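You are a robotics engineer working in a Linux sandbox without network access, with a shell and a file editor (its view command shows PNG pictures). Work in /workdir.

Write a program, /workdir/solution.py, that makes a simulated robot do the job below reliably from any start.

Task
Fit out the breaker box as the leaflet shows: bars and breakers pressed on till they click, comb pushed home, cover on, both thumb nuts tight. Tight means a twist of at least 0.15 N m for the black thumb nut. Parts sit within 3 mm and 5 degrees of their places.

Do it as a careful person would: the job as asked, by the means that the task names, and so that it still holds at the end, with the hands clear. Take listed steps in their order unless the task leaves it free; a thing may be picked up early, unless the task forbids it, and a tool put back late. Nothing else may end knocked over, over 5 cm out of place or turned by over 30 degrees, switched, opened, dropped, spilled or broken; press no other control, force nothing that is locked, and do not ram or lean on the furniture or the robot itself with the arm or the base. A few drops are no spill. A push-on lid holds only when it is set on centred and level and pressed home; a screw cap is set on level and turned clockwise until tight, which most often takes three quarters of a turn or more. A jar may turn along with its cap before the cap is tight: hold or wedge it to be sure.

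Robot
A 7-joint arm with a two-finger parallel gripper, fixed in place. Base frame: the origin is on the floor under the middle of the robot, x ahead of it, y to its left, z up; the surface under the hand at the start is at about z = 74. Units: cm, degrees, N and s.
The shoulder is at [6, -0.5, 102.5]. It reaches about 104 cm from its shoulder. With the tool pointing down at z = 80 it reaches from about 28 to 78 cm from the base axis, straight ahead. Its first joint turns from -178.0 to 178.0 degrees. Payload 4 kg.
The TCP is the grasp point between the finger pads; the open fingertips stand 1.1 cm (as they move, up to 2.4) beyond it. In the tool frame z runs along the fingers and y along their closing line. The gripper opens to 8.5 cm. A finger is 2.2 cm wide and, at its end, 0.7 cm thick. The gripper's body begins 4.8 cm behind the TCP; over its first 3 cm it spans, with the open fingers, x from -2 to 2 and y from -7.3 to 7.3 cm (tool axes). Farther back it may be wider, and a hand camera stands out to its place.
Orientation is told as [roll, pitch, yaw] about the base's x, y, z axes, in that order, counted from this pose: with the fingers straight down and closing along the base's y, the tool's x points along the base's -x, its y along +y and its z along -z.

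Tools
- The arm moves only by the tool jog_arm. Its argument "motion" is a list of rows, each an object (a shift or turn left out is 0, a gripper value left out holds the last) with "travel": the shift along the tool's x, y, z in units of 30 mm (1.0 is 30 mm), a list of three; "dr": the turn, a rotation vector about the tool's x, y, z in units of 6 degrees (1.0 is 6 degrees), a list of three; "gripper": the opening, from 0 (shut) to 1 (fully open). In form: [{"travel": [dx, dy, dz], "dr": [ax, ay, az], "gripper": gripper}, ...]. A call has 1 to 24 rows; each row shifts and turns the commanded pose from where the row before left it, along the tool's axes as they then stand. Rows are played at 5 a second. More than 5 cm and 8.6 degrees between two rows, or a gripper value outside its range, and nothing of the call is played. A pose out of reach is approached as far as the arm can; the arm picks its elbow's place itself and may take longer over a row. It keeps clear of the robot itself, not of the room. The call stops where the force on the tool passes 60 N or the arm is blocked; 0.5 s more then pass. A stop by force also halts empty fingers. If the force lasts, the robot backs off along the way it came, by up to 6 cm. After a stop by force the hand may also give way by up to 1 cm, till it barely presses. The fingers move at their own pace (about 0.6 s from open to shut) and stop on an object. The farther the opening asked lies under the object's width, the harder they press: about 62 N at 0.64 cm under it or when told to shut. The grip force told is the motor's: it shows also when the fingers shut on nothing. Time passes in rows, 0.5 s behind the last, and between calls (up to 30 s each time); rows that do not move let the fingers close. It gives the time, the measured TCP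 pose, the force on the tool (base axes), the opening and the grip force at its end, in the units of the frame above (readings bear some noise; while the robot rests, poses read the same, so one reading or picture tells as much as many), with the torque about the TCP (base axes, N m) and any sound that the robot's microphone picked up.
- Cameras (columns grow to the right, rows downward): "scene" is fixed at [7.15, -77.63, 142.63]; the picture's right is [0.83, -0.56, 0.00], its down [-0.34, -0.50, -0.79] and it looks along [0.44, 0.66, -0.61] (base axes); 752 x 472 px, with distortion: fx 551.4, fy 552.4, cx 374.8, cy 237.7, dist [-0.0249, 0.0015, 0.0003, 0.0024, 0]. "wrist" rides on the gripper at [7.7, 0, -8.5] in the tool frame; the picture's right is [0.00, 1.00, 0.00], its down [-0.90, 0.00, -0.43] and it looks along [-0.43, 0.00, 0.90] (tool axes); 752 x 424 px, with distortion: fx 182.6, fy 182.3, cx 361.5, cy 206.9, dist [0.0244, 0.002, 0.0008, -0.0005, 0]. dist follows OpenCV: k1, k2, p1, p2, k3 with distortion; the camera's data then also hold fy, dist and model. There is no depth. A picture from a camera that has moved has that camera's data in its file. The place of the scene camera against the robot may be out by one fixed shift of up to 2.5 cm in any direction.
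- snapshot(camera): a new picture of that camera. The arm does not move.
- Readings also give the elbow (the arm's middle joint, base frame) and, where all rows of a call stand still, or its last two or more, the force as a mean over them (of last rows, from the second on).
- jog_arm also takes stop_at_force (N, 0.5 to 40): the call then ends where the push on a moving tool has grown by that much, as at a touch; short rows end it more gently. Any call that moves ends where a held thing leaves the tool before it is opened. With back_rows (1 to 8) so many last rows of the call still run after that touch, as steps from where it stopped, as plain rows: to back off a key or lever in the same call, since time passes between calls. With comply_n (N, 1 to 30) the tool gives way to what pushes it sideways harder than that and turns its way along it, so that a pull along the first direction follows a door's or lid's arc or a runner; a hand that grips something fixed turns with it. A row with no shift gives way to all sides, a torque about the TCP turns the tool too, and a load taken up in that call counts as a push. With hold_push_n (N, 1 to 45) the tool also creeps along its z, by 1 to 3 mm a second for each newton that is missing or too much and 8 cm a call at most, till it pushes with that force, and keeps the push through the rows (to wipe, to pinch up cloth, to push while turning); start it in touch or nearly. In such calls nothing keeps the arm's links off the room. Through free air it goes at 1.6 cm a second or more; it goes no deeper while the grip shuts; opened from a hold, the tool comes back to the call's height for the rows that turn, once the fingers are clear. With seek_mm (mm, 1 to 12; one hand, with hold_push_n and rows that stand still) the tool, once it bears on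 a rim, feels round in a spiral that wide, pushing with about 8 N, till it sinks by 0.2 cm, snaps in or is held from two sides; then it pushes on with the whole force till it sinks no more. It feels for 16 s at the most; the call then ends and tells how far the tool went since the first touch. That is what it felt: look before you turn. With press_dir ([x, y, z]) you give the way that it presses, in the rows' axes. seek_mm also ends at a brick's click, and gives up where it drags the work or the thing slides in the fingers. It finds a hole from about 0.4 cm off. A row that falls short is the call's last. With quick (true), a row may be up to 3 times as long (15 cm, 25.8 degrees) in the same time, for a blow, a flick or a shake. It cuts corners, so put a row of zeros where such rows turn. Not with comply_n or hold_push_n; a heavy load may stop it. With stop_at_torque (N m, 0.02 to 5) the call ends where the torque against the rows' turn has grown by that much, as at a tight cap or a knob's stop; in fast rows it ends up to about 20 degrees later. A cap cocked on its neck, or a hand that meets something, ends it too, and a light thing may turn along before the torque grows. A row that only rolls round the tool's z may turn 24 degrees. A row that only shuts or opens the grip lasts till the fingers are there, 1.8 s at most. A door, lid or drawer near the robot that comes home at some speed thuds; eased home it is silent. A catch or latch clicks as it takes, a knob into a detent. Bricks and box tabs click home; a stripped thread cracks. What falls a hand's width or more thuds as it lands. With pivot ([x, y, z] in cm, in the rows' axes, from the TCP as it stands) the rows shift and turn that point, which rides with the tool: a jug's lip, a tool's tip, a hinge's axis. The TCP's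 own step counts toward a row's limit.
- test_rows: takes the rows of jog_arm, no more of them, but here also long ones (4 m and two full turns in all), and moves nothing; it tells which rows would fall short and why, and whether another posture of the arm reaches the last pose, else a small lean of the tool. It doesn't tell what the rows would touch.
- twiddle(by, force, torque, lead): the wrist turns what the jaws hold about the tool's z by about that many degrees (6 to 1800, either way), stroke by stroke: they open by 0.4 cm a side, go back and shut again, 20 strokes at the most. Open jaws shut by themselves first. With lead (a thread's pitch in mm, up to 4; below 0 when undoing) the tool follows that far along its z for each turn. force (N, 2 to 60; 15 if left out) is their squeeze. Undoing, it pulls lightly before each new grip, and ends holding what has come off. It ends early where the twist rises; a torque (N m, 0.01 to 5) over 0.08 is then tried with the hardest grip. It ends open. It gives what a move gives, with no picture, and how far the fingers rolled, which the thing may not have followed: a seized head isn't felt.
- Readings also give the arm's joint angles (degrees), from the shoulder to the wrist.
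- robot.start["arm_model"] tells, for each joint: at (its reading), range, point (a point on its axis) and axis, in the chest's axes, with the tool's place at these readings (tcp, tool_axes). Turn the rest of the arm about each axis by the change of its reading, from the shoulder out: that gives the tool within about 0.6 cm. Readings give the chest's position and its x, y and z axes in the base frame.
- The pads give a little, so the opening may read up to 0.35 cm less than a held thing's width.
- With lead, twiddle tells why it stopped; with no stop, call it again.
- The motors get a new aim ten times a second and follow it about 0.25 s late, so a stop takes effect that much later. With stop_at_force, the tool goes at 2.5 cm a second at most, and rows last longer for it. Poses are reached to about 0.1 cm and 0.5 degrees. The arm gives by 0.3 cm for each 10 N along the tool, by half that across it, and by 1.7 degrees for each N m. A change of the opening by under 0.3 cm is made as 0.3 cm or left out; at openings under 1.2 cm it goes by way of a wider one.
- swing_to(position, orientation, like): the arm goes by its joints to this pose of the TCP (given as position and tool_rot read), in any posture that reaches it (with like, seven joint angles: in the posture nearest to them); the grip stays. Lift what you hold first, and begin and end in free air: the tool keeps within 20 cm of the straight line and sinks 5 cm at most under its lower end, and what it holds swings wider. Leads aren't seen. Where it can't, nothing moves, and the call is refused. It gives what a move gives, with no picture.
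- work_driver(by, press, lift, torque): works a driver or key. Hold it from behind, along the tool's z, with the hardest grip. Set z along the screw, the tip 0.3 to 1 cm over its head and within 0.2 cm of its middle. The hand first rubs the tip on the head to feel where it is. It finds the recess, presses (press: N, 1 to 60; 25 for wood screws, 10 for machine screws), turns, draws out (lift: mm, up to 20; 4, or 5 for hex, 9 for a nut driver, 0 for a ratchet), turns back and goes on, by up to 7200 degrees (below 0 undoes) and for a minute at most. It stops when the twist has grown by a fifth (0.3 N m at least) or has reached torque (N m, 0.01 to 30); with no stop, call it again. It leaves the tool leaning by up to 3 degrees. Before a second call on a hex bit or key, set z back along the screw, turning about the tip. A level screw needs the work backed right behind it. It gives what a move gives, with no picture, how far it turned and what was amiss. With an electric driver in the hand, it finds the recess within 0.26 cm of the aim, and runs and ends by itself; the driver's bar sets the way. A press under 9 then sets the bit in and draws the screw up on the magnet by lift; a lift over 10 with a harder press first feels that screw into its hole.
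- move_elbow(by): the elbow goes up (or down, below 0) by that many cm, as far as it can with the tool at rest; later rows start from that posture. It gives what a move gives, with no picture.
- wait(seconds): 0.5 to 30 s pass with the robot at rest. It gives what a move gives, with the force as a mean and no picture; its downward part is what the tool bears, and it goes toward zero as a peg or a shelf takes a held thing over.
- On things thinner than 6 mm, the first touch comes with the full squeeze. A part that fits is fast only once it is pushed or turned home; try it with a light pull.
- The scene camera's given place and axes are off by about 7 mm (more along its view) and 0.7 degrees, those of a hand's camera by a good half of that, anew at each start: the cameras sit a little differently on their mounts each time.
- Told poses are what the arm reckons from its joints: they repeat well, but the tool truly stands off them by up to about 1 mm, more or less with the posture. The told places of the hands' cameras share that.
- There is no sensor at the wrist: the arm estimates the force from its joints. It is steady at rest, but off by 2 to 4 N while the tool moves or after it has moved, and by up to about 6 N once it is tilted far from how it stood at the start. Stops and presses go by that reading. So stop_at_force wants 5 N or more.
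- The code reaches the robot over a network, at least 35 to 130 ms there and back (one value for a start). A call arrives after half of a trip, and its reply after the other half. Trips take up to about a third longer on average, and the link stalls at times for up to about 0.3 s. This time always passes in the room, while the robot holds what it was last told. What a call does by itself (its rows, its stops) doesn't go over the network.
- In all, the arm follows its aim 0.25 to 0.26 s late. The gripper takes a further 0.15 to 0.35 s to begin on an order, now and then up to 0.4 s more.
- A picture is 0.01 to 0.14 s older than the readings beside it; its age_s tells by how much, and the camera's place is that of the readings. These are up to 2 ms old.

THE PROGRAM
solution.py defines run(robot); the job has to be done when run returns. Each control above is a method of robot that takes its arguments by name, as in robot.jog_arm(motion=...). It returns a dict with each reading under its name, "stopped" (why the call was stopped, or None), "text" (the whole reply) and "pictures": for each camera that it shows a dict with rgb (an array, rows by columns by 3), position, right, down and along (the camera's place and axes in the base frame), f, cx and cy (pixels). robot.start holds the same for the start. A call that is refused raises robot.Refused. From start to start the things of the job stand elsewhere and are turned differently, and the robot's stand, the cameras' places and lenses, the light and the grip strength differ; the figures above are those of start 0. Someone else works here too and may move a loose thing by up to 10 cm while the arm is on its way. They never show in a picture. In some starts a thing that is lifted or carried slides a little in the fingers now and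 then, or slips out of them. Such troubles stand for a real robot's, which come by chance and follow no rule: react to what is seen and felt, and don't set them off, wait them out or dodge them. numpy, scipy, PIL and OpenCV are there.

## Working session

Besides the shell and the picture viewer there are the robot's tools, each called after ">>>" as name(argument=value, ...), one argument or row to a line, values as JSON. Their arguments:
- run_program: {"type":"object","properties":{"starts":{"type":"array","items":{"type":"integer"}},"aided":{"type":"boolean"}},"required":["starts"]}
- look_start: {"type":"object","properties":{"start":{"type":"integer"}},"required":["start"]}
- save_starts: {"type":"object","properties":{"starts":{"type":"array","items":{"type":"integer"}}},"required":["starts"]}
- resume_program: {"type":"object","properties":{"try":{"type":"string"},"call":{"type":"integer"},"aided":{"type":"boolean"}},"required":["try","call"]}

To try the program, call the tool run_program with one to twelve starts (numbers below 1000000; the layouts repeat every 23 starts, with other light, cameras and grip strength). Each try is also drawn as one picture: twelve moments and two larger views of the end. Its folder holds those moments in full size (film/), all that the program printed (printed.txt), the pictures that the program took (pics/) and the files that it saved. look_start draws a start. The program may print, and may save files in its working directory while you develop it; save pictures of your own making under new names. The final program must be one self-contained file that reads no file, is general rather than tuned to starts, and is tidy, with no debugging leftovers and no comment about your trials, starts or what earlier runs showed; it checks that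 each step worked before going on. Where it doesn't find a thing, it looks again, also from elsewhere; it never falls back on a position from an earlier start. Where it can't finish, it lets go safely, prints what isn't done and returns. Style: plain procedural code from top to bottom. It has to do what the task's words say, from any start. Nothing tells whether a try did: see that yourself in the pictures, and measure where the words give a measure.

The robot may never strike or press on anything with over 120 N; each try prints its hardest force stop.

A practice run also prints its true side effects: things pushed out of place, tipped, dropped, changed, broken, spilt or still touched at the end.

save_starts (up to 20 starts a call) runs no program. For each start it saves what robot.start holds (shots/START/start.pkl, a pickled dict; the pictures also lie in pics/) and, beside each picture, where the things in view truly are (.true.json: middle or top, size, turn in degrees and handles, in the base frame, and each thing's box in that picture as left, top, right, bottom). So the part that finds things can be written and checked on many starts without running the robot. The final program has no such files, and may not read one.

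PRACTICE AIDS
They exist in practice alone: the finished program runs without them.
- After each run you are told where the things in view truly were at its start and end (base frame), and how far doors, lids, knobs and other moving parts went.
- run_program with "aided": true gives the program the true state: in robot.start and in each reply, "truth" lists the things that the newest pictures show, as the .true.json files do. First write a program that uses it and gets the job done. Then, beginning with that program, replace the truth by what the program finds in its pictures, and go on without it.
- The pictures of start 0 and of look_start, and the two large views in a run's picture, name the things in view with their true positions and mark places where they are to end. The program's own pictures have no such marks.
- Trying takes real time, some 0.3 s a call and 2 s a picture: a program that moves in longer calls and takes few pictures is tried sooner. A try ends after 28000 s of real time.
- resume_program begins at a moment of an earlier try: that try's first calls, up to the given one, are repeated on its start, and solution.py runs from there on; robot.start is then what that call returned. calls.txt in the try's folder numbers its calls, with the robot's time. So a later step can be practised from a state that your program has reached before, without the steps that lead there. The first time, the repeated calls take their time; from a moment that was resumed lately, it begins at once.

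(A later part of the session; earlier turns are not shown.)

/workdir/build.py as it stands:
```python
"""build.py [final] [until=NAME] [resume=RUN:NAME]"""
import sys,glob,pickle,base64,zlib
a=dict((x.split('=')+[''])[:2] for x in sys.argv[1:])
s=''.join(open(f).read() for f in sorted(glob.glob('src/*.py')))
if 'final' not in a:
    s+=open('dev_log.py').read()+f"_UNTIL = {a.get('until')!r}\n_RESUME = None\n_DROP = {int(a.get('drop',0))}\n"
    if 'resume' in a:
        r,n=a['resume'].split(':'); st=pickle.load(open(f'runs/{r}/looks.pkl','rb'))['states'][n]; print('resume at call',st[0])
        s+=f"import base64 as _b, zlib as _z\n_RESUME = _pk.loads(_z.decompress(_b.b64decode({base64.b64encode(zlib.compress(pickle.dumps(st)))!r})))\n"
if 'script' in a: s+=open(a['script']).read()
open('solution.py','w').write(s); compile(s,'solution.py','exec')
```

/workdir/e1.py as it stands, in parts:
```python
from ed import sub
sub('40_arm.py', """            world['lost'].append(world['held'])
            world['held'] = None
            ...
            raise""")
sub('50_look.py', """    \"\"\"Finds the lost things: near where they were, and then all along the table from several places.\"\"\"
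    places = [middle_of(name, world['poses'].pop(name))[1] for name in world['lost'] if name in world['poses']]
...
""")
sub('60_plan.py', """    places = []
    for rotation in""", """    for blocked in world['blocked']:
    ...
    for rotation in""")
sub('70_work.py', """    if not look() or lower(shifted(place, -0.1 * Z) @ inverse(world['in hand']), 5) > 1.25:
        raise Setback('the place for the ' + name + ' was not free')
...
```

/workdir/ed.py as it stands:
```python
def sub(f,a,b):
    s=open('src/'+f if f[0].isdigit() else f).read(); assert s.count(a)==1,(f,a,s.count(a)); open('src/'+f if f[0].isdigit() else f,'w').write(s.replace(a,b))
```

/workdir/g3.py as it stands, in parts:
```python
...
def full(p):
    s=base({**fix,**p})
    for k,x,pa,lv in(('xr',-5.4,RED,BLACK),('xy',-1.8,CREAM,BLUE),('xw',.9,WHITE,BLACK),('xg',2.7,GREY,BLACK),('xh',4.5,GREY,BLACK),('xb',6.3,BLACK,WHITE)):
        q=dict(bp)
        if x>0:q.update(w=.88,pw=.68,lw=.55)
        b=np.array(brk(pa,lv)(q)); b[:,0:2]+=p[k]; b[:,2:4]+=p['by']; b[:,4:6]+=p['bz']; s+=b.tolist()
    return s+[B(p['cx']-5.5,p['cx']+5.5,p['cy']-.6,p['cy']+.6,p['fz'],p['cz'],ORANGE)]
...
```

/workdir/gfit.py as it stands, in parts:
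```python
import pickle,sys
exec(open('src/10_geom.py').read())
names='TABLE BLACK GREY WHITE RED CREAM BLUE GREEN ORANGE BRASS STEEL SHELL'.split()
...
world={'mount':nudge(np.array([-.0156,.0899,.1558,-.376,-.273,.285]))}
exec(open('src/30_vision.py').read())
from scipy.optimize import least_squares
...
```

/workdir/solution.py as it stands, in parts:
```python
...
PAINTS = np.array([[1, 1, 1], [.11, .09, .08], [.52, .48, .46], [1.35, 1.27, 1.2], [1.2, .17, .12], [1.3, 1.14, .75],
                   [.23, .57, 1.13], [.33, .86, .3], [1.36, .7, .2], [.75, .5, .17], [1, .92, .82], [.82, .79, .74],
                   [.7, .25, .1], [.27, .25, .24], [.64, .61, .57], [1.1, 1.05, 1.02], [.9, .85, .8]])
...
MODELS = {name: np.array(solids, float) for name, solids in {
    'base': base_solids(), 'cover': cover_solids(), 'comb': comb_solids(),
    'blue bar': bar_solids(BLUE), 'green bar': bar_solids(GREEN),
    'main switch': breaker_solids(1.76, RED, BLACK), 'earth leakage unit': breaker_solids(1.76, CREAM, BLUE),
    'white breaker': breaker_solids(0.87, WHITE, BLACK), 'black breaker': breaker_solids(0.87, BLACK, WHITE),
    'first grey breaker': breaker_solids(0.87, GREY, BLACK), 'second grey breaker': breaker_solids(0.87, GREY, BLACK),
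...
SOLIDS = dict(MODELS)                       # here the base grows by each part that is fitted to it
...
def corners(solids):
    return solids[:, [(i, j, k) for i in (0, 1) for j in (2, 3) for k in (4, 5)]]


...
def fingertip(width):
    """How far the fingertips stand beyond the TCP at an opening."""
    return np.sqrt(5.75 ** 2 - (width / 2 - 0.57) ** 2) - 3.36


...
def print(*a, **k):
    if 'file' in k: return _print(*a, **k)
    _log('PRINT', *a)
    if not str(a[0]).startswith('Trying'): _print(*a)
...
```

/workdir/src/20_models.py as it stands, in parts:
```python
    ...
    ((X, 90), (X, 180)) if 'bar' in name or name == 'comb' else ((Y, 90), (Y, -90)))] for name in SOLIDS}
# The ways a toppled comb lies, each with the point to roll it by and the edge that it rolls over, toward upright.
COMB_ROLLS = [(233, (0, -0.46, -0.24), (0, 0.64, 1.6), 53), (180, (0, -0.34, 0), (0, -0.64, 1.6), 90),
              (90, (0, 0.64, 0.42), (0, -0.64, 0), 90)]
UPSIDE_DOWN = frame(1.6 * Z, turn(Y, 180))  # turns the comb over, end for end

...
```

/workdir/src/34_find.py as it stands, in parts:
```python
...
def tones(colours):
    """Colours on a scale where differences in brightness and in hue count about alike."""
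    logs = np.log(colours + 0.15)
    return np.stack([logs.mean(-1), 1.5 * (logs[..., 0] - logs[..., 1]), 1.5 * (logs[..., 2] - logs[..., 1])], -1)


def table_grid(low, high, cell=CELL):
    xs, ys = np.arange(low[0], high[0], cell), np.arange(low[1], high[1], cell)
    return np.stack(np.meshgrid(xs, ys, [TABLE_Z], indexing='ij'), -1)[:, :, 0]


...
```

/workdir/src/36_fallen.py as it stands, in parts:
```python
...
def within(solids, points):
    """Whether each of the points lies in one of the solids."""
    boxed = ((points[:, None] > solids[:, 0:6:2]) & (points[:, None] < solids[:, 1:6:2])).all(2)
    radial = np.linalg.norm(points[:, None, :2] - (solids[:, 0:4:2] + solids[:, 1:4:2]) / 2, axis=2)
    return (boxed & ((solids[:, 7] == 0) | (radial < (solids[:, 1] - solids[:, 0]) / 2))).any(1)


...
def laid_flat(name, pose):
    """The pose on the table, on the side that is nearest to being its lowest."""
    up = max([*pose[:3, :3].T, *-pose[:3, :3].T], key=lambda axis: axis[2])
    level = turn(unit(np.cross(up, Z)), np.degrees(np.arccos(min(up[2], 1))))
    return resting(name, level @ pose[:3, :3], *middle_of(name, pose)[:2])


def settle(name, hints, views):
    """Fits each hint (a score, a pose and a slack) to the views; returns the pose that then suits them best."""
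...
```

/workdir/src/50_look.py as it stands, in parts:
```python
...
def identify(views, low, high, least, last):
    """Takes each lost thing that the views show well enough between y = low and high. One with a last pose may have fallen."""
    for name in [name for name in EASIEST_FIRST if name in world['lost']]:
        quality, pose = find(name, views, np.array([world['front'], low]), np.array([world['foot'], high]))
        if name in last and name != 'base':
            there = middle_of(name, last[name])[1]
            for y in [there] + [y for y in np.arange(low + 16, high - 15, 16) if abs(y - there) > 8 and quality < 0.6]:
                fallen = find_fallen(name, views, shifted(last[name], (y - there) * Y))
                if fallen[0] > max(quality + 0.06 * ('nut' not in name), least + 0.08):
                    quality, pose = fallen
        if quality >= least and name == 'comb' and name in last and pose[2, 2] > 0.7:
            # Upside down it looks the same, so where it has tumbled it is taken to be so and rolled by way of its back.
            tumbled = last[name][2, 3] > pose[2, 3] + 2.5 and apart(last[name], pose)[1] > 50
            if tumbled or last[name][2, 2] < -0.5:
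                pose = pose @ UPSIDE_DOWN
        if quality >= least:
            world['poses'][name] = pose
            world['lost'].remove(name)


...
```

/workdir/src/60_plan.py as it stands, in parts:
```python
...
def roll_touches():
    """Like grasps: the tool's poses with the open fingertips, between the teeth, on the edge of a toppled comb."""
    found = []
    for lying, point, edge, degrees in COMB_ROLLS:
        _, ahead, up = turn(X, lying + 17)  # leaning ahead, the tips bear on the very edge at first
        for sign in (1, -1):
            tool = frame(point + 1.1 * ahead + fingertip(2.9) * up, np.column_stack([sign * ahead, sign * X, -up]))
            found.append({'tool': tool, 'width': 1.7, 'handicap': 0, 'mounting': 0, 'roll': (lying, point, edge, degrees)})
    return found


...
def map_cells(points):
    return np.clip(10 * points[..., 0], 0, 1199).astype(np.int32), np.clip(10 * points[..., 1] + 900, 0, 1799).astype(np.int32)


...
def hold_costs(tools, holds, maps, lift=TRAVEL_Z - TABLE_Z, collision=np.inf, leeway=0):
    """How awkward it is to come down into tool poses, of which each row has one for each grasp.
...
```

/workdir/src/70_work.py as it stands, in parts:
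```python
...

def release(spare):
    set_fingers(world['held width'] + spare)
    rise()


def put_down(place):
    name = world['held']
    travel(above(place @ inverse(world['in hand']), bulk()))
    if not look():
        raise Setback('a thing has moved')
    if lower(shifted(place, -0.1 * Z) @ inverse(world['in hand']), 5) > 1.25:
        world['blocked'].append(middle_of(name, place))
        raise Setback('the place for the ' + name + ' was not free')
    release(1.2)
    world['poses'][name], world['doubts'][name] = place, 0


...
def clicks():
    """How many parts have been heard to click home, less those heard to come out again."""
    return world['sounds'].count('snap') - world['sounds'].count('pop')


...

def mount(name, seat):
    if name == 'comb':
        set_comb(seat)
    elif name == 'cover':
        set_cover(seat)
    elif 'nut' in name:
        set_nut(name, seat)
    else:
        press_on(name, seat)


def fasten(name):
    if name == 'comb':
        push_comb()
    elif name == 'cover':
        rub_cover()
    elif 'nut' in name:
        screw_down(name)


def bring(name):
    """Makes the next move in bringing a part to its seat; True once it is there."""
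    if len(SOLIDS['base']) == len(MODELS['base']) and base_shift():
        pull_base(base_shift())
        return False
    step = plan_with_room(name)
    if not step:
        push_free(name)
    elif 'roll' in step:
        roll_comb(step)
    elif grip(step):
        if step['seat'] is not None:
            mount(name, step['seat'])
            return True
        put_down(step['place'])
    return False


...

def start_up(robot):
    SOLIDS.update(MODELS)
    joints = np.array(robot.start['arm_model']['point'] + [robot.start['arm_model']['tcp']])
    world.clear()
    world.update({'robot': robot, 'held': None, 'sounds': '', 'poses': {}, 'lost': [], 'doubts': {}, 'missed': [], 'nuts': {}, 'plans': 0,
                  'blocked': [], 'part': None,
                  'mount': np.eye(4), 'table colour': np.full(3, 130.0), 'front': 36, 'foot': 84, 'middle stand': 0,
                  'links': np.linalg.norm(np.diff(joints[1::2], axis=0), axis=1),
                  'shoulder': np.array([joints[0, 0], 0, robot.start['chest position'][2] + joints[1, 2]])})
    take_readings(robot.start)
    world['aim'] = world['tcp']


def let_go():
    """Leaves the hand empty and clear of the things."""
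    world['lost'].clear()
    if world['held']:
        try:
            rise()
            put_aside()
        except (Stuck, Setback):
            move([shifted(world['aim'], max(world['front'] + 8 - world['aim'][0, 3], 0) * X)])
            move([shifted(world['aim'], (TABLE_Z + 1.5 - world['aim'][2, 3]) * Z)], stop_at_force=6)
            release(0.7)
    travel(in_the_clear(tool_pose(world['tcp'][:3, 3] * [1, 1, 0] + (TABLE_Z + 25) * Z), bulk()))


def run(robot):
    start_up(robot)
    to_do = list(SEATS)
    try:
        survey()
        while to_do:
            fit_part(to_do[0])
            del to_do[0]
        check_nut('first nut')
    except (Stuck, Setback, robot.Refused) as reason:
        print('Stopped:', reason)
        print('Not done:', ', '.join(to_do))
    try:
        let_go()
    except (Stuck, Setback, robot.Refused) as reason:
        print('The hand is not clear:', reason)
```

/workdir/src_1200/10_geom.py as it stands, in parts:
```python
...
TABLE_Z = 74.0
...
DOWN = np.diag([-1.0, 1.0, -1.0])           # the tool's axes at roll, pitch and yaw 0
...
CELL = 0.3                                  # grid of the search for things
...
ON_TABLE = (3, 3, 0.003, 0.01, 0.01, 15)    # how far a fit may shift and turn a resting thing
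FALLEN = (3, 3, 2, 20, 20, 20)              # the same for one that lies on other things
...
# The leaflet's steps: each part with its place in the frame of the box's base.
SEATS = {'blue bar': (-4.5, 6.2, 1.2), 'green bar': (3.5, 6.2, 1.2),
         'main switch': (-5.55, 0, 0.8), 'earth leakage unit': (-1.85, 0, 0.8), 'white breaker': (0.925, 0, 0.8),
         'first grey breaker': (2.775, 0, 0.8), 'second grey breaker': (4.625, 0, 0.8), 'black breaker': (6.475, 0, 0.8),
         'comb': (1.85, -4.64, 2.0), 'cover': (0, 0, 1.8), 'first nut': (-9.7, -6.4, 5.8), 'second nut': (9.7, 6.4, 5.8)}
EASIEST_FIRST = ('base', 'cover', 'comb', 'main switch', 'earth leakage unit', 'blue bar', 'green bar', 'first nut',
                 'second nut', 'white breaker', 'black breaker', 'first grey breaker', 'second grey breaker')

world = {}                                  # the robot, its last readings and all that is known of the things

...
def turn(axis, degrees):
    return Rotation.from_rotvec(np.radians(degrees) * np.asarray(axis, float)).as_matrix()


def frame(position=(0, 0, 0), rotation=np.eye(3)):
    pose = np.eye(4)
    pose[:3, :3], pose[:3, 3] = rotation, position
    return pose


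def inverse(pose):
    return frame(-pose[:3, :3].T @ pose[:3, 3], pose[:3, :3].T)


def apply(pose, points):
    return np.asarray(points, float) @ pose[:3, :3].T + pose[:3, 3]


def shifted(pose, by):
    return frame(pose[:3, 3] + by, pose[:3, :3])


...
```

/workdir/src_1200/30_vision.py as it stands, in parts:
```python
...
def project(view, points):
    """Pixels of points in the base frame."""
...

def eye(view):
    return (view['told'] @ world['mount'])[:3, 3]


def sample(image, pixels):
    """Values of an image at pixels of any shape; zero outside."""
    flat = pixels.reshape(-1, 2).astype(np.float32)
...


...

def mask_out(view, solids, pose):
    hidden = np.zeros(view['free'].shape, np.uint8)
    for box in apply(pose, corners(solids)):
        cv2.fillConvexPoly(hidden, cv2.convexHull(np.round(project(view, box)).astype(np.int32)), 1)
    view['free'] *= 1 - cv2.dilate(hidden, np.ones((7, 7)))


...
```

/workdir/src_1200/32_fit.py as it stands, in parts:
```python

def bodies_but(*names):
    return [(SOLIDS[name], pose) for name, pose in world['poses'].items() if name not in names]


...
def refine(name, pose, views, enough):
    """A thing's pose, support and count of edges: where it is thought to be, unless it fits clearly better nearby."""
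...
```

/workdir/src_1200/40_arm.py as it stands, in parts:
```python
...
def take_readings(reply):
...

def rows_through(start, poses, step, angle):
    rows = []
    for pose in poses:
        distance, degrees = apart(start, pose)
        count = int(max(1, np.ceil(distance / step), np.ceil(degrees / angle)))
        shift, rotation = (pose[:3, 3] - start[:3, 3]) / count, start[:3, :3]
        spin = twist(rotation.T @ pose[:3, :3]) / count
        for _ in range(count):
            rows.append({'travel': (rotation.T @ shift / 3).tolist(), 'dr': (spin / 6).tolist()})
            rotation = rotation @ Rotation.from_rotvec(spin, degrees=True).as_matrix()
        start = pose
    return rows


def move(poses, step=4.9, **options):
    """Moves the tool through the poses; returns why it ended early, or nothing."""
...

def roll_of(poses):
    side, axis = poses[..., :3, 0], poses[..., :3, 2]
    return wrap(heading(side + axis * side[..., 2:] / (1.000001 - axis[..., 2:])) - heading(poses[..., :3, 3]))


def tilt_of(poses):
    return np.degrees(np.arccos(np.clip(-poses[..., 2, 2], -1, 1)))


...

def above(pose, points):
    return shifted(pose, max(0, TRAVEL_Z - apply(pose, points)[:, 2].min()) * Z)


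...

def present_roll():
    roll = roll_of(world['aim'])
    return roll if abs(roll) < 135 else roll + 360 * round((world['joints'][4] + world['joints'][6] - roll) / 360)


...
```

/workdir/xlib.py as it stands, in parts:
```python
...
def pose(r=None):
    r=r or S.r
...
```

```bash
cd /workdir; (awk '$1>=100 && $1<=125' runs/039_start109/log.txt; echo; awk '$1>=298' runs/039_start109/log.txt; echo;  awk '$1>=44 && $1<=70' runs/039_start96/log.txt; echo; awk '$1>=186 && $1<=215' runs/039_start96/log.txt; echo;  awk '$1>=66 && $1<=95' runs/039_start99/log.txt) | grep -v "fallen\|find comb\|SEARCH" | cut -c1-170
```

```text
 101   166 READY comb -0.0 0.0 1.0 err[0.12 -0.16 -0.00 0]
 103   166 GRIP comb w1.3 h8 at 59 34 78 t0 r-150 > 62 38 78 t0 r29
 107   184 look#24 True comb q0.83/77 d[0.10 0.02 0.00 /0.0 -0.0 -0.0] err[0.06 -0.24 -0.00 0]
 109   189 lower -0.07 F -2 2 -1 xy 0.02 -0.02
 110   190 shut 0.0
 111   192 SETBACK the fingers missed the comb
 121   204 scan#25:3 truth comb {(60.8, 44.9, 74.8): 0} in base ['-50.7 2.4 0.8']
 123   204 GRIP comb w1.3 h8 at 62 46 78 t20 r23 > 58 55 78 t20 r-43

 301   522 scan#55:3 truth comb {(60.3, 36.0, 75.0): 90} in base ['-41.8 1.9 1.0']
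 303   522 GRIP comb w1.6 h8 at 59 34 77 t0 r30 > 59 36 77 t0 r-47
 307   537 look#58 True comb q0.84/68 d[0.02 -0.00 -0.01 /0.0 0.2 -0.0] err[0.13 -0.25 0.04 0]
 309   542 lower -0.02 F -3 0 -1 xy -0.00 -0.06
 310   544 shut 1.6
 311   545 STOP stopped in row 4: the held thing left the tool; the commanded pose is now the measured one [] [59.16, 33.63, 83.43] [29.5, 54.6, -6.3, 59.3, 5.6, 66.5, 24
 312   546 SETBACK it slipped out of the fingers
 322   555 scan#59:3 truth comb {(59.8, 35.9, 75.0): 90} in base ['-41.7 1.4 1.0']
 324   555 GRIP comb w1.6 h8 at 62 39 77 t0 r25 > 60 31 77 t0 r-133
 328   570 look#62 True comb q0.81/67 d[0.04 -0.00 0.03 /0.0 -0.4 -0.0] err[0.06 -0.20 0.04 -1]
 330   576 lower -0.03 F -2 1 -2 xy -0.01 0.05
 331   577 shut 1.6
 335   585 look#63 True comb* q0.72/15 d[0.50 -0.22 -0.00 /-0.1 -0.0 -4.6] err[0.26 0.47 -0.28 -1]
 336   591 lower 0.35 F -2 1 0 xy -0.03 0.02
 340   594 GRIP comb w1.7 h0 at 59 36 77 t17 r-46 > seat t17 r-46
 344   599 look#64 True comb q0.82/64 d[-0.79 -0.00 0.04 /0.0 0.8 0.0] err[0.08 -0.26 0.04 1]
 344   599 rolled (90, (0, 0.64, 0.42), (0, -0.64, 0), 90) F -4 0 0 up 0.0 1.0 -0.0
 346   599 GRIP comb w1.7 h0 at 59 35 77 t17 r-45 > seat t17 r-45
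 350   603 look#65 True comb q0.86/64 d[0.01 -0.00 -0.06 /0.0 -0.2 0.0] err[0.03 -0.23 0.04 1]
 352   608 lower -0.01 F -1 -1 0 xy -0.06 -0.08
 354   615 rolled (90, (0, 0.64, 0.42), (0, -0.64, 0), 90) F -1 1 -2 up 0.0 1.0 -0.0
 354   615 READY comb 0.0 1.0 -0.0 err[0.03 -0.23 0.04 1]
 355   617 END real 571 cpu 125

  45    69 find cover q0.86 65.9 -45.7 76.8 up -0 -0 1 yaw 81
  45    69 find main switch q0.79 72.2 8.7 77.6 up 0 -0 1 yaw -98
  45    69 find earth leakage unit q0.84 72.5 14.6 77.6 up -0 -0 1 yaw -85
  45    69 find blue bar q0.88 58.1 37.5 74.7 up 0 1 0 yaw -161
  45    69 find green bar q0.86 63.9 34.2 75.2 up -0 -0 1 yaw 80
  45    69 find first nut q0.73 69.9 -27.0 74.7 up 0 0 1 yaw -0
  45    69 find second nut q0.71 64.3 -28.5 74.7 up 0 -0 1 yaw -0
  45    69 find white breaker q0.83 59.7 18.2 77.6 up -0 -0 1 yaw -78
  45    69 find black breaker q0.72 61.7 11.7 77.6 up -0 0 1 yaw -95
  45    69 find first grey breaker q0.69 60.3 7.0 77.6 up 0 0 1 yaw -84
  45    69 find second grey breaker q0.77 60.7 23.8 77.6 up 0 -0 1 yaw -84
  45    69 survey 53.1 77.7 mount -0.07 -0.12 -0.19 /0.3 0.6 0.1
  47    69 GRIP comb w1.3 h8 at 73 25 78 t20 r71 > 64 44 78 t20 r-64
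  51    87 look#14 True comb q0.89/82 d[0.00 0.05 0.00 /0.0 -0.0 0.0] err[0.11 -0.05 0.00 0]
  53    93 lower -0.04 F 2 1 -1 xy -0.07 0.02
  54    94 shut 1.27
  55    96 STOP stopped in row 5: the held thing left the tool; the commanded pose is now the measured one [] [72.62, 25.25, 87.14] [3.7, 65.8, -33.0, 37.0, 10.9, 75.2, 7
  56    97 SETBACK it slipped out of the fingers
  65   106 scan#15:3 truth comb {(72.2, 30.3, 74.8): 0} in base ['-38.7 5.6 0.8']
  67   106 GRIP comb w1.3 h8 at 73 25 78 t20 r71 > 62 45 78 t20 r-66

 191   342 scan#37:3 truth comb {(66.6, 42.3, 75.0): 90} in base ['-50.8 0.2 1.0']
 193   342 GRIP comb w1.6 h8 at 64 44 77 t20 r-64 > 69 29 77 t20 r52
 197   356 look#40 True comb q0.87/60 d[0.01 -0.00 0.01 /0.0 -0.1 0.0] err[0.19 -0.01 0.04 -0]
 199   361 lower 1.08 F 2 0 -1 xy 0.02 -0.02
 200   362 SETBACK the fingers missed the comb
 210   372 scan#41:3 truth comb {(61.5, 43.6, 75.0): 90} in base ['-52.2 -4.9 1.0']
 212   372 GRIP comb w1.6 h8 at 58 46 77 t0 r-69 > 69 27 77 t0 r54

  66   111 GRIP comb w1.6 h8 at 67 31 77 t20 r58 > 61 -47 77 t20 r-52
  70   127 look#18 True comb q0.89/58 d[-0.05 -0.00 -0.00 /0.0 -0.3 0.0] err[0.15 0.09 0.04 -1]
  72   134 lower -0.02 F 1 2 1 xy -0.01 -0.00
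  73   136 shut 1.59
  78   147 look#19 True comb* q0.94/58 d[0.12 -0.04 0.09 /0.0 0.1 0.0] err[0.05 -0.00 -0.02 0]
  80   152 STOP stopped in row 2: the held thing left the tool; the commanded pose is now the measured one [] [60.61, -46.82, 78.66] [-20.5, 65.7, 35.9, 54.3, -20.1, 54.5
  81   153 SETBACK it slipped out of the fingers
  91   165 scan#20:3 truth comb {(60.5, -50.0, 75.0): 90} in base ['-50.3 -7.9 1.0']
  93   165 GRIP comb w1.7 h0 at 59 -50 77 t17 r38 > seat t17 r38
```

```bash
cd /workdir; export OMP_NUM_THREADS=1; cat > /tmp/e.py <<'EOF'
from ed import sub
sub('60_plan.py',"        _, ahead, up = turn(X, lying + 17)  # leaning ahead, the tips bear on the very edge at first\n","        _, ahead, up = turn(X, lying + lean)\n")
sub('60_plan.py',"    for lying, point, edge, degrees in COMB_ROLLS:","    for lying, lean, point, edge, degrees in COMB_ROLLS:")
s=open('src/20_models.py').read(); a=s.index('# The ways a toppled comb'); b=s.index('UPSIDE_DOWN')
s=s[:a]+'''# The ways a toppled comb lies, each with how it is rolled toward upright: the lean of the fingers, the point
# that they bear on, the edge that it rolls over and the angle.
COMB_ROLLS = [(233, 0, (0, -0.46, -0.24), (0, 0.64, 1.6), 53),
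              (180, 0, (0, -0.34, 0), (0, -0.64, 1.6), 90),
              (90, 17, (0, 0.64, 0.42), (0, -0.64, 0), 90)]
'''+s[b:]; open('src/20_models.py','w').write(s)
EOF
python /tmp/e.py; python ts.py 036_start57; python build.py; python fake.py 24 2>&1 | tail -5; grep -c "" /tmp/fk/log.txt; grep "PRINT\|Error\|END" /tmp/fk/log.txt
```

```text
comb 90 71 41 75 w1.6 t20>t20 up0 1 0 | w1.7 t17>Sroll0 0 1 | w1.3 t0>S
comb 180 71 41 75 firstw4.5 t0>t0 up0 0 1 | w1.3 t20>t20 up0 0 -1 | w1.7 t0>Sroll0 1 0 | w1.6 t0>t0 up0 1 0 | w1.7 t17>Sroll0 0 1 | w1.3 t0>S
201
 467   494 END real 151 cpu 151
Traceback (most recent call last):
  File "/workdir/ts.py", line 11, in <module>
    m=plan_with_room(n); j=m['name']; A=P[j]@m['pick']; b=m['place']@m['tool']
                           ~^^^^^^^^
TypeError: 'NoneType' object is not subscriptable
```

```bash
cd /workdir; python build.py final; wc solution.py; awk 'length>120' solution.py | wc -l; for f in src/*.py; do awk -v f=$f 'length>120{print substr(f,5,2)":"FNR": "$0}' $f; done; python - <<'EOF'
import ast,re
s=open('solution.py').read(); t=ast.parse(s)
names=[n.name for n in t.body if isinstance(n,(ast.FunctionDef,ast.ClassDef))]+[x.id for n in t.body if isinstance(n,ast.Assign) for tg in n.targets for x in ast.walk(tg) if isinstance(x,ast.Name)]
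print([n for n in names if len(re.findall(r'\b'+n+r'\b',s))<2])
print([n.name for n in t.body if isinstance(n,ast.FunctionDef) and not ast.get_docstring(n)])
EOF
python -m pyflakes solution.py 2>&1 | head -3
```

```text
 1852 12450 94872 solution.py
30
10:26:          'first grey breaker': (2.775, 0, 0.8), 'second grey breaker': (4.625, 0, 0.8), 'black breaker': (6.475, 0, 0.8),
10:27:          'comb': (1.85, -4.64, 2.0), 'cover': (0, 0, 1.8), 'first nut': (-9.7, -6.4, 5.8), 'second nut': (9.7, 6.4, 5.8)}
30:141:     depth, owner, paint, normal = depth.reshape(4, -1), owner.reshape(4, -1), paint.reshape(4, -1), normal.reshape(4, -1, 3)
34:83:         offsets, under = (np.round(where @ turn(Z, yaw).T / CELL).astype(int) @ [columns, 1, 0] for where in (points, footprint))
34:103:     return sorted(views, key=lambda view: np.linalg.norm(eye(view) - point) + 99 * (1 - sample(view['free'], project(view, point))))[:count]
34:132:         own, other = ((((seen - tones(shade)) * [0.6, 1, 1]) ** 2).sum(1) for shade in (PAINTS[paint], 0.85 * PAINTS[behind]))
36:53:         wide = [cv2.GaussianBlur(cv2.dilate(ridge, np.ones((size, size))), (0, 0), 0.4 * size + 0.4) for size in (5, 3, 1)]
36:97:     """Scores and likely poses of a thing that fell from its last pose: many are drawn at random, and the best are bred."""
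36:162:     pose = settle(name, [(0, flip, FALLEN) for flip in flips] + [(0.15, laid_flat(name, flip), ON_TABLE) for flip in flips], views)
40:6:     world['tcp'] = frame(reply['position'], Rotation.from_euler('xyz', reply['tool_rot'], degrees=True).as_matrix() @ DOWN)
40:67:         move([shifted(pose, rise * way) for rise in (2.4, 1.2, 0.9, 0.6, 0.3) if rise < height] + [pose], stop_at_force=force)
50:27:     """Takes each lost thing that the views show well enough between y = low and high. One with a last pose may have fallen."""
50:112:             fitted, quality, edges = refine(name, pose, [view], 0.45 if name not in names else 0.55 if name == 'base' else 0.7)
60:6:     """Where the pads may hold a thing: closing axis, box, leans about that axis, shifts along x, and how poor a hold it is."""
60:39:     """The tool's poses in a thing's frame, each with the width held and with what it costs to take and to mount the thing so."""
60:57:                     found += [{'tool': frame(rotation=turn(Z, spin)) @ tool, 'width': width, 'handicap': handicap, 'mounting': mounting}
60:68:             inside, outside = ([within(MODELS[name], apply(tool, pad + (0, side * half, fingertip(hold['width'])))).sum()
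60:73:     return [hold for hold, cost in zip(found, hold_costs(world['poses'][name] @ tools, found, maps)[0]) if cost < np.inf]
60:83:             found.append({'tool': tool, 'width': 1.7, 'handicap': 0, 'mounting': 0, 'roll': (lying, point, edge, degrees)})
60:96:     return np.clip(10 * points[..., 0], 0, 1199).astype(np.int32), np.clip(10 * points[..., 1] + 900, 0, 1799).astype(np.int32)
60:100:     """The heights of the table and the things in cells of 1 mm, with the things widened by a narrow and a wide margin."""
60:127:                 near, far = (points[::stride].astype(np.float32) @ turned[:, :3, :3] + turned[:, 3:, :3] for points in (fingers, body))
60:150:         free = spots[(maps[1][map_cells(spots[:, None] + rim)] == TABLE_Z).all(1) & (spots[:, 0] + rim[:, 0].max() < world['foot'])]
60:186:     here = hold_costs(pose @ np.array([[hold['pick'] for hold in row] for row in picks]), holds, maps, leeway=leeway or 0)
70:30:             world.update({'held': name, 'held width': world['width'], 'in hand': inverse(step['tool'] @ frame(sunk * [1, 0, 1]))})
70:181:     """Presses a bar or a breaker on till it clicks. A breaker goes down clear of its neighbour and of the comb's shelf."""
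70:184:     misses = [(0, 0, 0), (0.25, 0, 0), (-0.25, 0, 0)] if bar else [(0.05, 0, 0), (0.1, 0.12, 0), (0.1, -0.12, 0), (0.25, 0.2, 0)]
70:212:     holds = [{'width': width, 'face': face, 'tool': frame([1.85, -7.35 - face, 2.3 + fingertip(width)], turn(Z, yaw) @ DOWN)}
70:250:     for x, y in ((0, 0), (0, -0.12), (0, 0.12), (0.2, 0), (-0.2, 0), (0.2, -0.2), (-0.2, -0.2), (0.2, 0.2), (-0.2, 0.2)):
70:414:     world.update({'robot': robot, 'held': None, 'sounds': '', 'poses': {}, 'lost': [], 'doubts': {}, 'missed': [], 'nuts': {}, 'plans': 0,
['run']
['turn', 'frame', 'inverse', 'apply', 'shifted', 'twist', 'alike', 'heading', 'wrap', 'unit', 'block', 'post', 'base_solids', 'breaker_solids', 'bar_solids', 'comb_solids', 'nut_solids', 'cover_solids', 'corners', 'middle_of', 'eye', 'mask_out', 'bodies_but', 'table_grid', 'nearest_views', 'take_readings', 'rows_through', 'set_fingers', 'roll_of', 'tilt_of', 'above', 'present_roll', 'rise', 'take_view', 'map_cells', 'release', 'put_down', 'mount', 'fasten', 'start_up', 'run']
python3.13: No module named pyflakes
```

```bash
cd /workdir; cat > /tmp/e.py <<'EOF'
from ed import sub
s=open('src/10_geom.py').read(); a=s.index("SEATS = {"); b=s.index('EASIEST_FIRST')
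s=s[:a]+'''SEATS = {'blue bar': (-4.5, 6.2, 1.2), 'green bar': (3.5, 6.2, 1.2),
         'main switch': (-5.55, 0, 0.8), 'earth leakage unit': (-1.85, 0, 0.8),
         'white breaker': (0.925, 0, 0.8), 'first grey breaker': (2.775, 0, 0.8),
         'second grey breaker': (4.625, 0, 0.8), 'black breaker': (6.475, 0, 0.8),
         'comb': (1.85, -4.64, 2.0), 'cover': (0, 0, 1.8),
         'first nut': (-9.7, -6.4, 5.8), 'second nut': (9.7, 6.4, 5.8)}
'''+s[b:]; open('src/10_geom.py','w').write(s)
sub('10_geom.py',"world = {}                                  # the robot, its last readings and all that is known of the things","world = {}                                  # the robot's last readings and all that is known; see start_up")
sub('30_vision.py',"    depth, owner, paint, normal = depth.reshape(4, -1), owner.reshape(4, -1), paint.reshape(4, -1), normal.reshape(4, -1, 3)\n","    depth, owner, paint = (each.reshape(4, -1) for each in (depth, owner, paint))\n    normal = normal.reshape(4, -1, 3)\n")
sub('34_find.py',"        offsets, under = (np.round(where @ turn(Z, yaw).T / CELL).astype(int) @ [columns, 1, 0] for where in (points, footprint))\n","        offsets, under = (np.round(where @ turn(Z, yaw).T / CELL).astype(int) @ [columns, 1, 0]\n                          for where in (points, footprint))\n")
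sub('34_find.py',"    return sorted(views, key=lambda view: np.linalg.norm(eye(view) - point) + 99 * (1 - sample(view['free'], project(view, point))))[:count]\n",'''    """The views that show a point from nearest."""
    distances = [np.linalg.norm(eye(view) - point) + 99 * (1 - sample(view['free'], project(view, point)))
                 for view in views]
    return [views[k] for k in np.argsort(distances)[:count]]
''')
sub('34_find.py',"        own, other = ((((seen - tones(shade)) * [0.6, 1, 1]) ** 2).sum(1) for shade in (PAINTS[paint], 0.85 * PAINTS[behind]))\n","        own, other = ((((seen - tones(shade)) * [0.6, 1, 1]) ** 2).sum(1)\n                      for shade in (PAINTS[paint], 0.85 * PAINTS[behind]))\n")
sub('36_fallen.py',"0.4 * size + 0.4) for size in (5, 3, 1)]","0.4 * size + 0.4)\n                for size in (5, 3, 1)]")
sub('36_fallen.py','"""Scores and likely poses of a thing that fell from its last pose: many are drawn at random, and the best are bred."""','"""Scores and likely poses of a fallen thing: many are drawn at random, and the best are varied and kept."""')
sub('36_fallen.py',"    pose = settle(name, [(0, flip, FALLEN) for flip in flips] + [(0.15, laid_flat(name, flip), ON_TABLE) for flip in flips], views)\n","    hints = [(0, flip, FALLEN) for flip in flips] + [(0.15, laid_flat(name, flip), ON_TABLE) for flip in flips]\n    pose = settle(name, hints, views)\n")
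sub('40_arm.py',"    world['tcp'] = frame(reply['position'], Rotation.from_euler('xyz', reply['tool_rot'], degrees=True).as_matrix() @ DOWN)\n","    rotation = Rotation.from_euler('xyz', reply['tool_rot'], degrees=True).as_matrix()\n    world['tcp'] = frame(reply['position'], rotation @ DOWN)\n")
sub('40_arm.py',"        move([shifted(pose, rise * way) for rise in (2.4, 1.2, 0.9, 0.6, 0.3) if rise < height] + [pose], stop_at_force=force)\n","        stages = [shifted(pose, level * way) for level in (2.4, 1.2, 0.9, 0.6, 0.3) if level < height]\n        move(stages + [pose], stop_at_force=force)\n")
sub('40_arm.py','def rows_through(start, poses, step, angle):\n','def rows_through(start, poses, step, angle):\n    """The rows of a motion from start through the poses, none longer than the step and the angle."""\n')
sub('40_arm.py','def roll_of(poses):\n','def roll_of(poses):\n    """The roll, in the sense of tool_pose, of the tool\'s poses."""\n')
sub('40_arm.py','def tilt_of(poses):\n','def tilt_of(poses):\n    """How far the tool\'s poses lean from straight down."""\n')
sub('40_arm.py','def above(pose, points):\n','def above(pose, points):\n    """The pose, raised till points that ride with it are above all things."""\n')
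sub('40_arm.py','def present_roll():\n','def present_roll():\n    """The tool\'s roll, counted past a half turn where the wrist is wound so far."""\n')
sub('50_look.py','"""Takes each lost thing that the views show well enough between y = low and high. One with a last pose may have fallen."""','''"""Takes each lost thing that the views show with at least the given belief between y = low and high.

    A thing that has a last pose may have fallen from there.
    """''')
sub('50_look.py',"            fitted, quality, edges = refine(name, pose, [view], 0.45 if name not in names else 0.55 if name == 'base' else 0.7)\n","            enough = 0.45 if name not in names else 0.55 if name == 'base' else 0.7\n            fitted, quality, edges = refine(name, pose, [view], enough)\n")
sub('60_plan.py','"""Where the pads may hold a thing: closing axis, box, leans about that axis, shifts along x, and how poor a hold it is."""','"""Where the pads may hold a thing: closing axis, box, leans about that axis, shifts along x and handicap."""')
sub('60_plan.py','''"""The tool's poses in a thing's frame, each with the width held and with what it costs to take and to mount the thing so."""''','''"""The tool's poses in a thing's frame, each with the width held and the costs of taking and mounting it so."""''')
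sub('60_plan.py',"""                    found += [{'tool': frame(rotation=turn(Z, spin)) @ tool, 'width': width, 'handicap': handicap, 'mounting': mounting}
                              for spin in range(0, 180 if 'nut' in name else 1, 30)]
""","""                    hold = {'width': width, 'handicap': handicap, 'mounting': mounting}
                    found += [dict(hold, tool=frame(rotation=turn(Z, spin)) @ tool)
                              for spin in range(0, 180 if 'nut' in name else 1, 30)]
""")
sub('60_plan.py',"""            inside, outside = ([within(MODELS[name], apply(tool, pad + (0, side * half, fingertip(hold['width'])))).sum()
""","""            tips = tool @ frame(fingertip(hold['width']) * Z)
            inside, outside = ([within(MODELS[name], apply(tips, pad + side * half * Y)).sum()
""")
sub('60_plan.py',"    return [hold for hold, cost in zip(found, hold_costs(world['poses'][name] @ tools, found, maps)[0]) if cost < np.inf]\n","    costs = hold_costs(world['poses'][name] @ tools, found, maps)[0]\n    return [hold for hold, cost in zip(found, costs) if cost < np.inf]\n")
sub('60_plan.py',"'mounting': 0, 'roll': (lying","'mounting': 0,\n                          'roll': (lying")
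sub('60_plan.py',"    return np.clip(10 * points[..., 0], 0, 1199).astype(np.int32), np.clip(10 * points[..., 1] + 900, 0, 1799).astype(np.int32)\n",'''    """The rows and columns of points in the height maps."""
    return (np.clip(10 * points[..., 0], 0, 1199).astype(np.int32),
            np.clip(10 * points[..., 1] + 900, 0, 1799).astype(np.int32))
''')
sub('60_plan.py','"""The heights of the table and the things in cells of 1 mm, with the things widened by a narrow and a wide margin."""','"""The heights of the table and the things in cells of 1 mm, the things widened by a narrow and a wide margin."""')
sub('60_plan.py',"turned[:, 3:, :3] for points in (fingers, body))","turned[:, 3:, :3]\n                             for points in (fingers, body))")
sub('60_plan.py',"        free = spots[(maps[1][map_cells(spots[:, None] + rim)] == TABLE_Z).all(1) & (spots[:, 0] + rim[:, 0].max() < world['foot'])]\n","        bare = (maps[1][map_cells(spots[:, None] + rim)] == TABLE_Z).all(1)\n        free = spots[bare & (spots[:, 0] + rim[:, 0].max() < world['foot'])]\n")
sub('60_plan.py',"    here = hold_costs(pose @ np.array([[hold['pick'] for hold in row] for row in picks]), holds, maps, leeway=leeway or 0)\n","    taking = pose @ np.array([[hold['pick'] for hold in row] for row in picks])\n    here = hold_costs(taking, holds, maps, leeway=leeway or 0)\n")
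sub('70_work.py',"            world.update({'held': name, 'held width': world['width'], 'in hand': inverse(step['tool'] @ frame(sunk * [1, 0, 1]))})\n","            world['in hand'] = inverse(step['tool'] @ frame(sunk * [1, 0, 1]))\n            world['held'], world['held width'] = name, world['width']\n")
sub('70_work.py','''"""Presses a bar or a breaker on till it clicks. A breaker goes down clear of its neighbour and of the comb's shelf."""''','''"""Presses a bar or a breaker on till it clicks. A breaker goes down clear of its neighbour and of the shelf."""''')
sub('70_work.py',"(-0.25, 0, 0)] if bar else [(0.05","(-0.25, 0, 0)] if bar else [\n        (0.05")
sub('70_work.py',"""    holds = [{'width': width, 'face': face, 'tool': frame([1.85, -7.35 - face, 2.3 + fingertip(width)], turn(Z, yaw) @ DOWN)}
""","""    holds = [{'tool': frame([1.85, -7.35 - face, 2.3 + fingertip(width)], turn(Z, yaw) @ DOWN),
              'width': width, 'face': face}
""")
sub('70_work.py',"(0.2, 0), (-0.2, 0), (0.2, -0.2), (-0.2, -0.2), (0.2, 0.2), (-0.2, 0.2)):","(0.2, 0), (-0.2, 0),\n                 (0.2, -0.2), (-0.2, -0.2), (0.2, 0.2), (-0.2, 0.2)):")
sub('70_work.py','def mount(name, seat):\n','def set_on_seat(name, seat):\n')
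sub('70_work.py',"            mount(name, step['seat'])","            set_on_seat(name, step['seat'])")
sub('70_work.py','def release(spare):\n','def release(spare):\n    """Opens the fingers by this much and lifts them clear."""\n')
sub('70_work.py','def put_down(place):\n','def put_down(place):\n    """Sets the held thing down on the table at a pose."""\n')
sub('70_work.py','def fasten(name):\n','def fasten(name):\n    """Does what is left to do for a part that has been set on its seat."""\n')
s=open('src/70_work.py').read(); a=s.index("def start_up"); b=s.index('def let_go')
s=s[:a]+'''# ---------------------------------------------------------------- the job

def start_up(robot):
    SOLIDS.update(MODELS)
    joints = np.array(robot.start['arm_model']['point'] + [robot.start['arm_model']['tcp']])
    world.clear()
    world.update({
        'robot': robot,
        'links': np.linalg.norm(np.diff(joints[1::2], axis=0), axis=1),
        'shoulder': np.array([joints[0, 0], 0, robot.start['chest position'][2] + joints[1, 2]]),
        'mount': np.eye(4),                 # the hand camera's true pose against its told one
        'table colour': np.full(3, 130.0),
        'front': 36, 'foot': 84,            # the x of the table's edge and of the stands: wide bounds till measured
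        'middle stand': 0,                  # the y of the stand behind the base
        'poses': {},                        # of the base and of the parts that are still loose
        'lost': [],                         # the things to search for
        'doubts': {},                       # how often each thing has failed to show where it should be
        'missed': [],                       # the grasps that came to nothing
        'blocked': [],                      # the places that turned out not to be free
        'nuts': {},                         # where the nuts are on their studs
        'part': None, 'held': None, 'sounds': '', 'plans': 0})
    take_readings(robot.start)
    world['aim'] = world['tcp']


'''+s[b:]; open('src/70_work.py','w').write(s)
sub('70_work.py','def run(robot):\n','def run(robot):\n    """Mounts the parts in the leaflet\'s order."""\n')
sub('30_vision.py','def mask_out(view, solids, pose):\n','def mask_out(view, solids, pose):\n    """Takes what solids at a pose hide out of a view\'s free area."""\n')
sub('30_vision.py','def eye(view):\n','def eye(view):\n    """Where the camera of a view stood."""\n')
sub('32_fit.py','def bodies_but(*names):\n','def bodies_but(*names):\n    """The solids and the pose of each known thing but the named ones."""\n')
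sub('34_find.py','def table_grid(low, high, cell=CELL):\n','def table_grid(low, high, cell=CELL):\n    """Points on the table between two corners."""\n')
EOF
python /tmp/e.py; python build.py final;  awk 'length>120' solution.py; grep -n "#" solution.py | grep -v "# -----" | cut -c1-150 | tail -32; sed -n '/^def press_on/,/^def set_comb/p' solution.py | head -10
```

```text
15:CAMERA = np.array([7.7, 0.0, -8.5])         # the hand camera in the tool's frame
16:CELL = 0.3                                  # grid of the search for things
17:FINE_CELL = 0.15                            # the same for fallen things
18:ON_TABLE = (3, 3, 0.003, 0.01, 0.01, 15)    # how far a fit may shift and turn a resting thing
19:FALLEN = (3, 3, 2, 20, 20, 20)              # the same for one that lies on other things
20:FIRM_IN_HAND = (0.3, 0.1, 0.005, 0.2, 0.2, 0.3)     # the same, in the tool's axes, for a held thing
21:LOOSE_IN_HAND = (0.5, 0.1, 0.5, 1, 5, 1)            # and for one that has slid in the fingers
23:# The leaflet's steps: each part with its place in the frame of the box's base.
33:world = {}                                  # the robot's last readings and all that is known; see start_up
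99:# A solid is a row x0, x1, y0, y1, z0, z1, paint, round. A part's x points right as seen from
100:# its front, its y to the back; its origin is the middle of its underside.
174:SOLIDS = dict(MODELS)                       # here the base grows by each part that is fitted to it
176:# The ways a thing can rest on the table, upright first.
180:# The ways a toppled comb lies, each with how it is rolled toward upright: the lean of the fingers, the point
181:# that they bear on, the edge that it rolls over and the angle.
185:UPSIDE_DOWN = frame(1.6 * Z, turn(Y, 180))  # turns the comb over, end for end
388:    # Shadows blur the edges in hollow corners and those against the table.
413:        # All edges first vote for one common shift of the picture.
547:    shaded = ('grey' in name or 'black' in name) and rotation[2, 2] > 0.9   # hardly stands out from its own shadow
1082:            # Upside down it looks the same, so where it has tumbled it is taken to be so and rolled by way of its back.
1318:    places, room = [], (0.8, 4, 4) if name == 'comb' and len(rests) > 1 else 0.8      # a comb needs room to roll
1360:    # A light thing may be taken with the fingers askew: it turns to them as they shut.
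1673:    if off[1, 3] < -0.5:                    # its teeth miss their slots when it lies upside down
1861:        'mount': np.eye(4),                 # the hand camera's true pose against its told one
1863:        'front': 36, 'foot': 84,            # the x of the table's edge and of the stands: wide bounds till measured
1864:        'middle stand': 0,                  # the y of the stand behind the base
1865:        'poses': {},                        # of the base and of the parts that are still loose
1866:        'lost': [],                         # the things to search for
1867:        'doubts': {},                       # how often each thing has failed to show where it should be
1868:        'missed': [],                       # the grasps that came to nothing
1869:        'blocked': [],                      # the places that turned out not to be free
1870:        'nuts': {},                         # where the nuts are on their studs
def press_on(name, seat):
    """Presses a bar or a breaker on till it clicks. A breaker goes down clear of its neighbour and of the shelf."""
    bar = 'bar' in name
    lead_in = np.array([0, 0, 1.5] if bar else [0.35, 0.15, 1.7])
    misses = [(0, 0, 0), (0.25, 0, 0), (-0.25, 0, 0)] if bar else [
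        (0.05, 0, 0), (0.1, 0.12, 0), (0.1, -0.12, 0), (0.25, 0.2, 0)]
    wanted = clicks() + 1
    line_up(seat, lead_in)
    for miss in np.array(misses):
        move([seat_tool(seat, lead_in + miss)], step=0.5)
```

```bash
cd /workdir; export OMP_NUM_THREADS=1; cat > /tmp/e.py <<'EOF'
from ed import sub
sub('70_work.py',"""    lead_in = np.array([0, 0, 1.5] if bar else [0.35, 0.15, 1.7])
    misses = [(0, 0, 0), (0.25, 0, 0), (-0.25, 0, 0)] if bar else [
        (0.05, 0, 0), (0.1, 0.12, 0), (0.1, -0.12, 0), (0.25, 0.2, 0)]
""","""    if bar:
        lead_in, misses = (0, 0, 1.5), [(0, 0, 0), (0.25, 0, 0), (-0.25, 0, 0)]
    else:
        lead_in, misses = (0.35, 0.15, 1.7), [(0.05, 0, 0), (0.1, 0.12, 0), (0.1, -0.12, 0), (0.25, 0.2, 0)]
""")
EOF
python /tmp/e.py; python build.py; python fake.py 24 2>&1 | tail -5; grep "PRINT\|Error\|END" /tmp/fk/log.txt; python build.py final; tail -32 solution.py
```

```text
 467   494 END real 144 cpu 144

def let_go():
    """Leaves the hand empty and clear of the things."""
    world['lost'].clear()
    if world['held']:
        try:
            rise()
            put_aside()
        except (Stuck, Setback):
            move([shifted(world['aim'], max(world['front'] + 8 - world['aim'][0, 3], 0) * X)])
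            move([shifted(world['aim'], (TABLE_Z + 1.5 - world['aim'][2, 3]) * Z)], stop_at_force=6)
            release(0.7)
    travel(in_the_clear(tool_pose(world['tcp'][:3, 3] * [1, 1, 0] + (TABLE_Z + 25) * Z), bulk()))


def run(robot):
    """Mounts the parts in the leaflet's order."""
    start_up(robot)
    to_do = list(SEATS)
    try:
        survey()
        while to_do:
            fit_part(to_do[0])
            del to_do[0]
        check_nut('first nut')
    except (Stuck, Setback, robot.Refused) as reason:
        print('Stopped:', reason)
        print('Not done:', ', '.join(to_do))
    try:
        let_go()
    except (Stuck, Setback, robot.Refused) as reason:
        print('The hand is not clear:', reason)
```

```bash
cd /workdir; python - <<'EOF'
from ed import sub
sub('70_work.py',"print('Not done:', ', '.join(to_do))","print('Not done:', ', '.join(to_do) or 'the second tightening of the first nut')")
EOF
python build.py final; cp solution.py final_040.py
```

```text
(no output)
```

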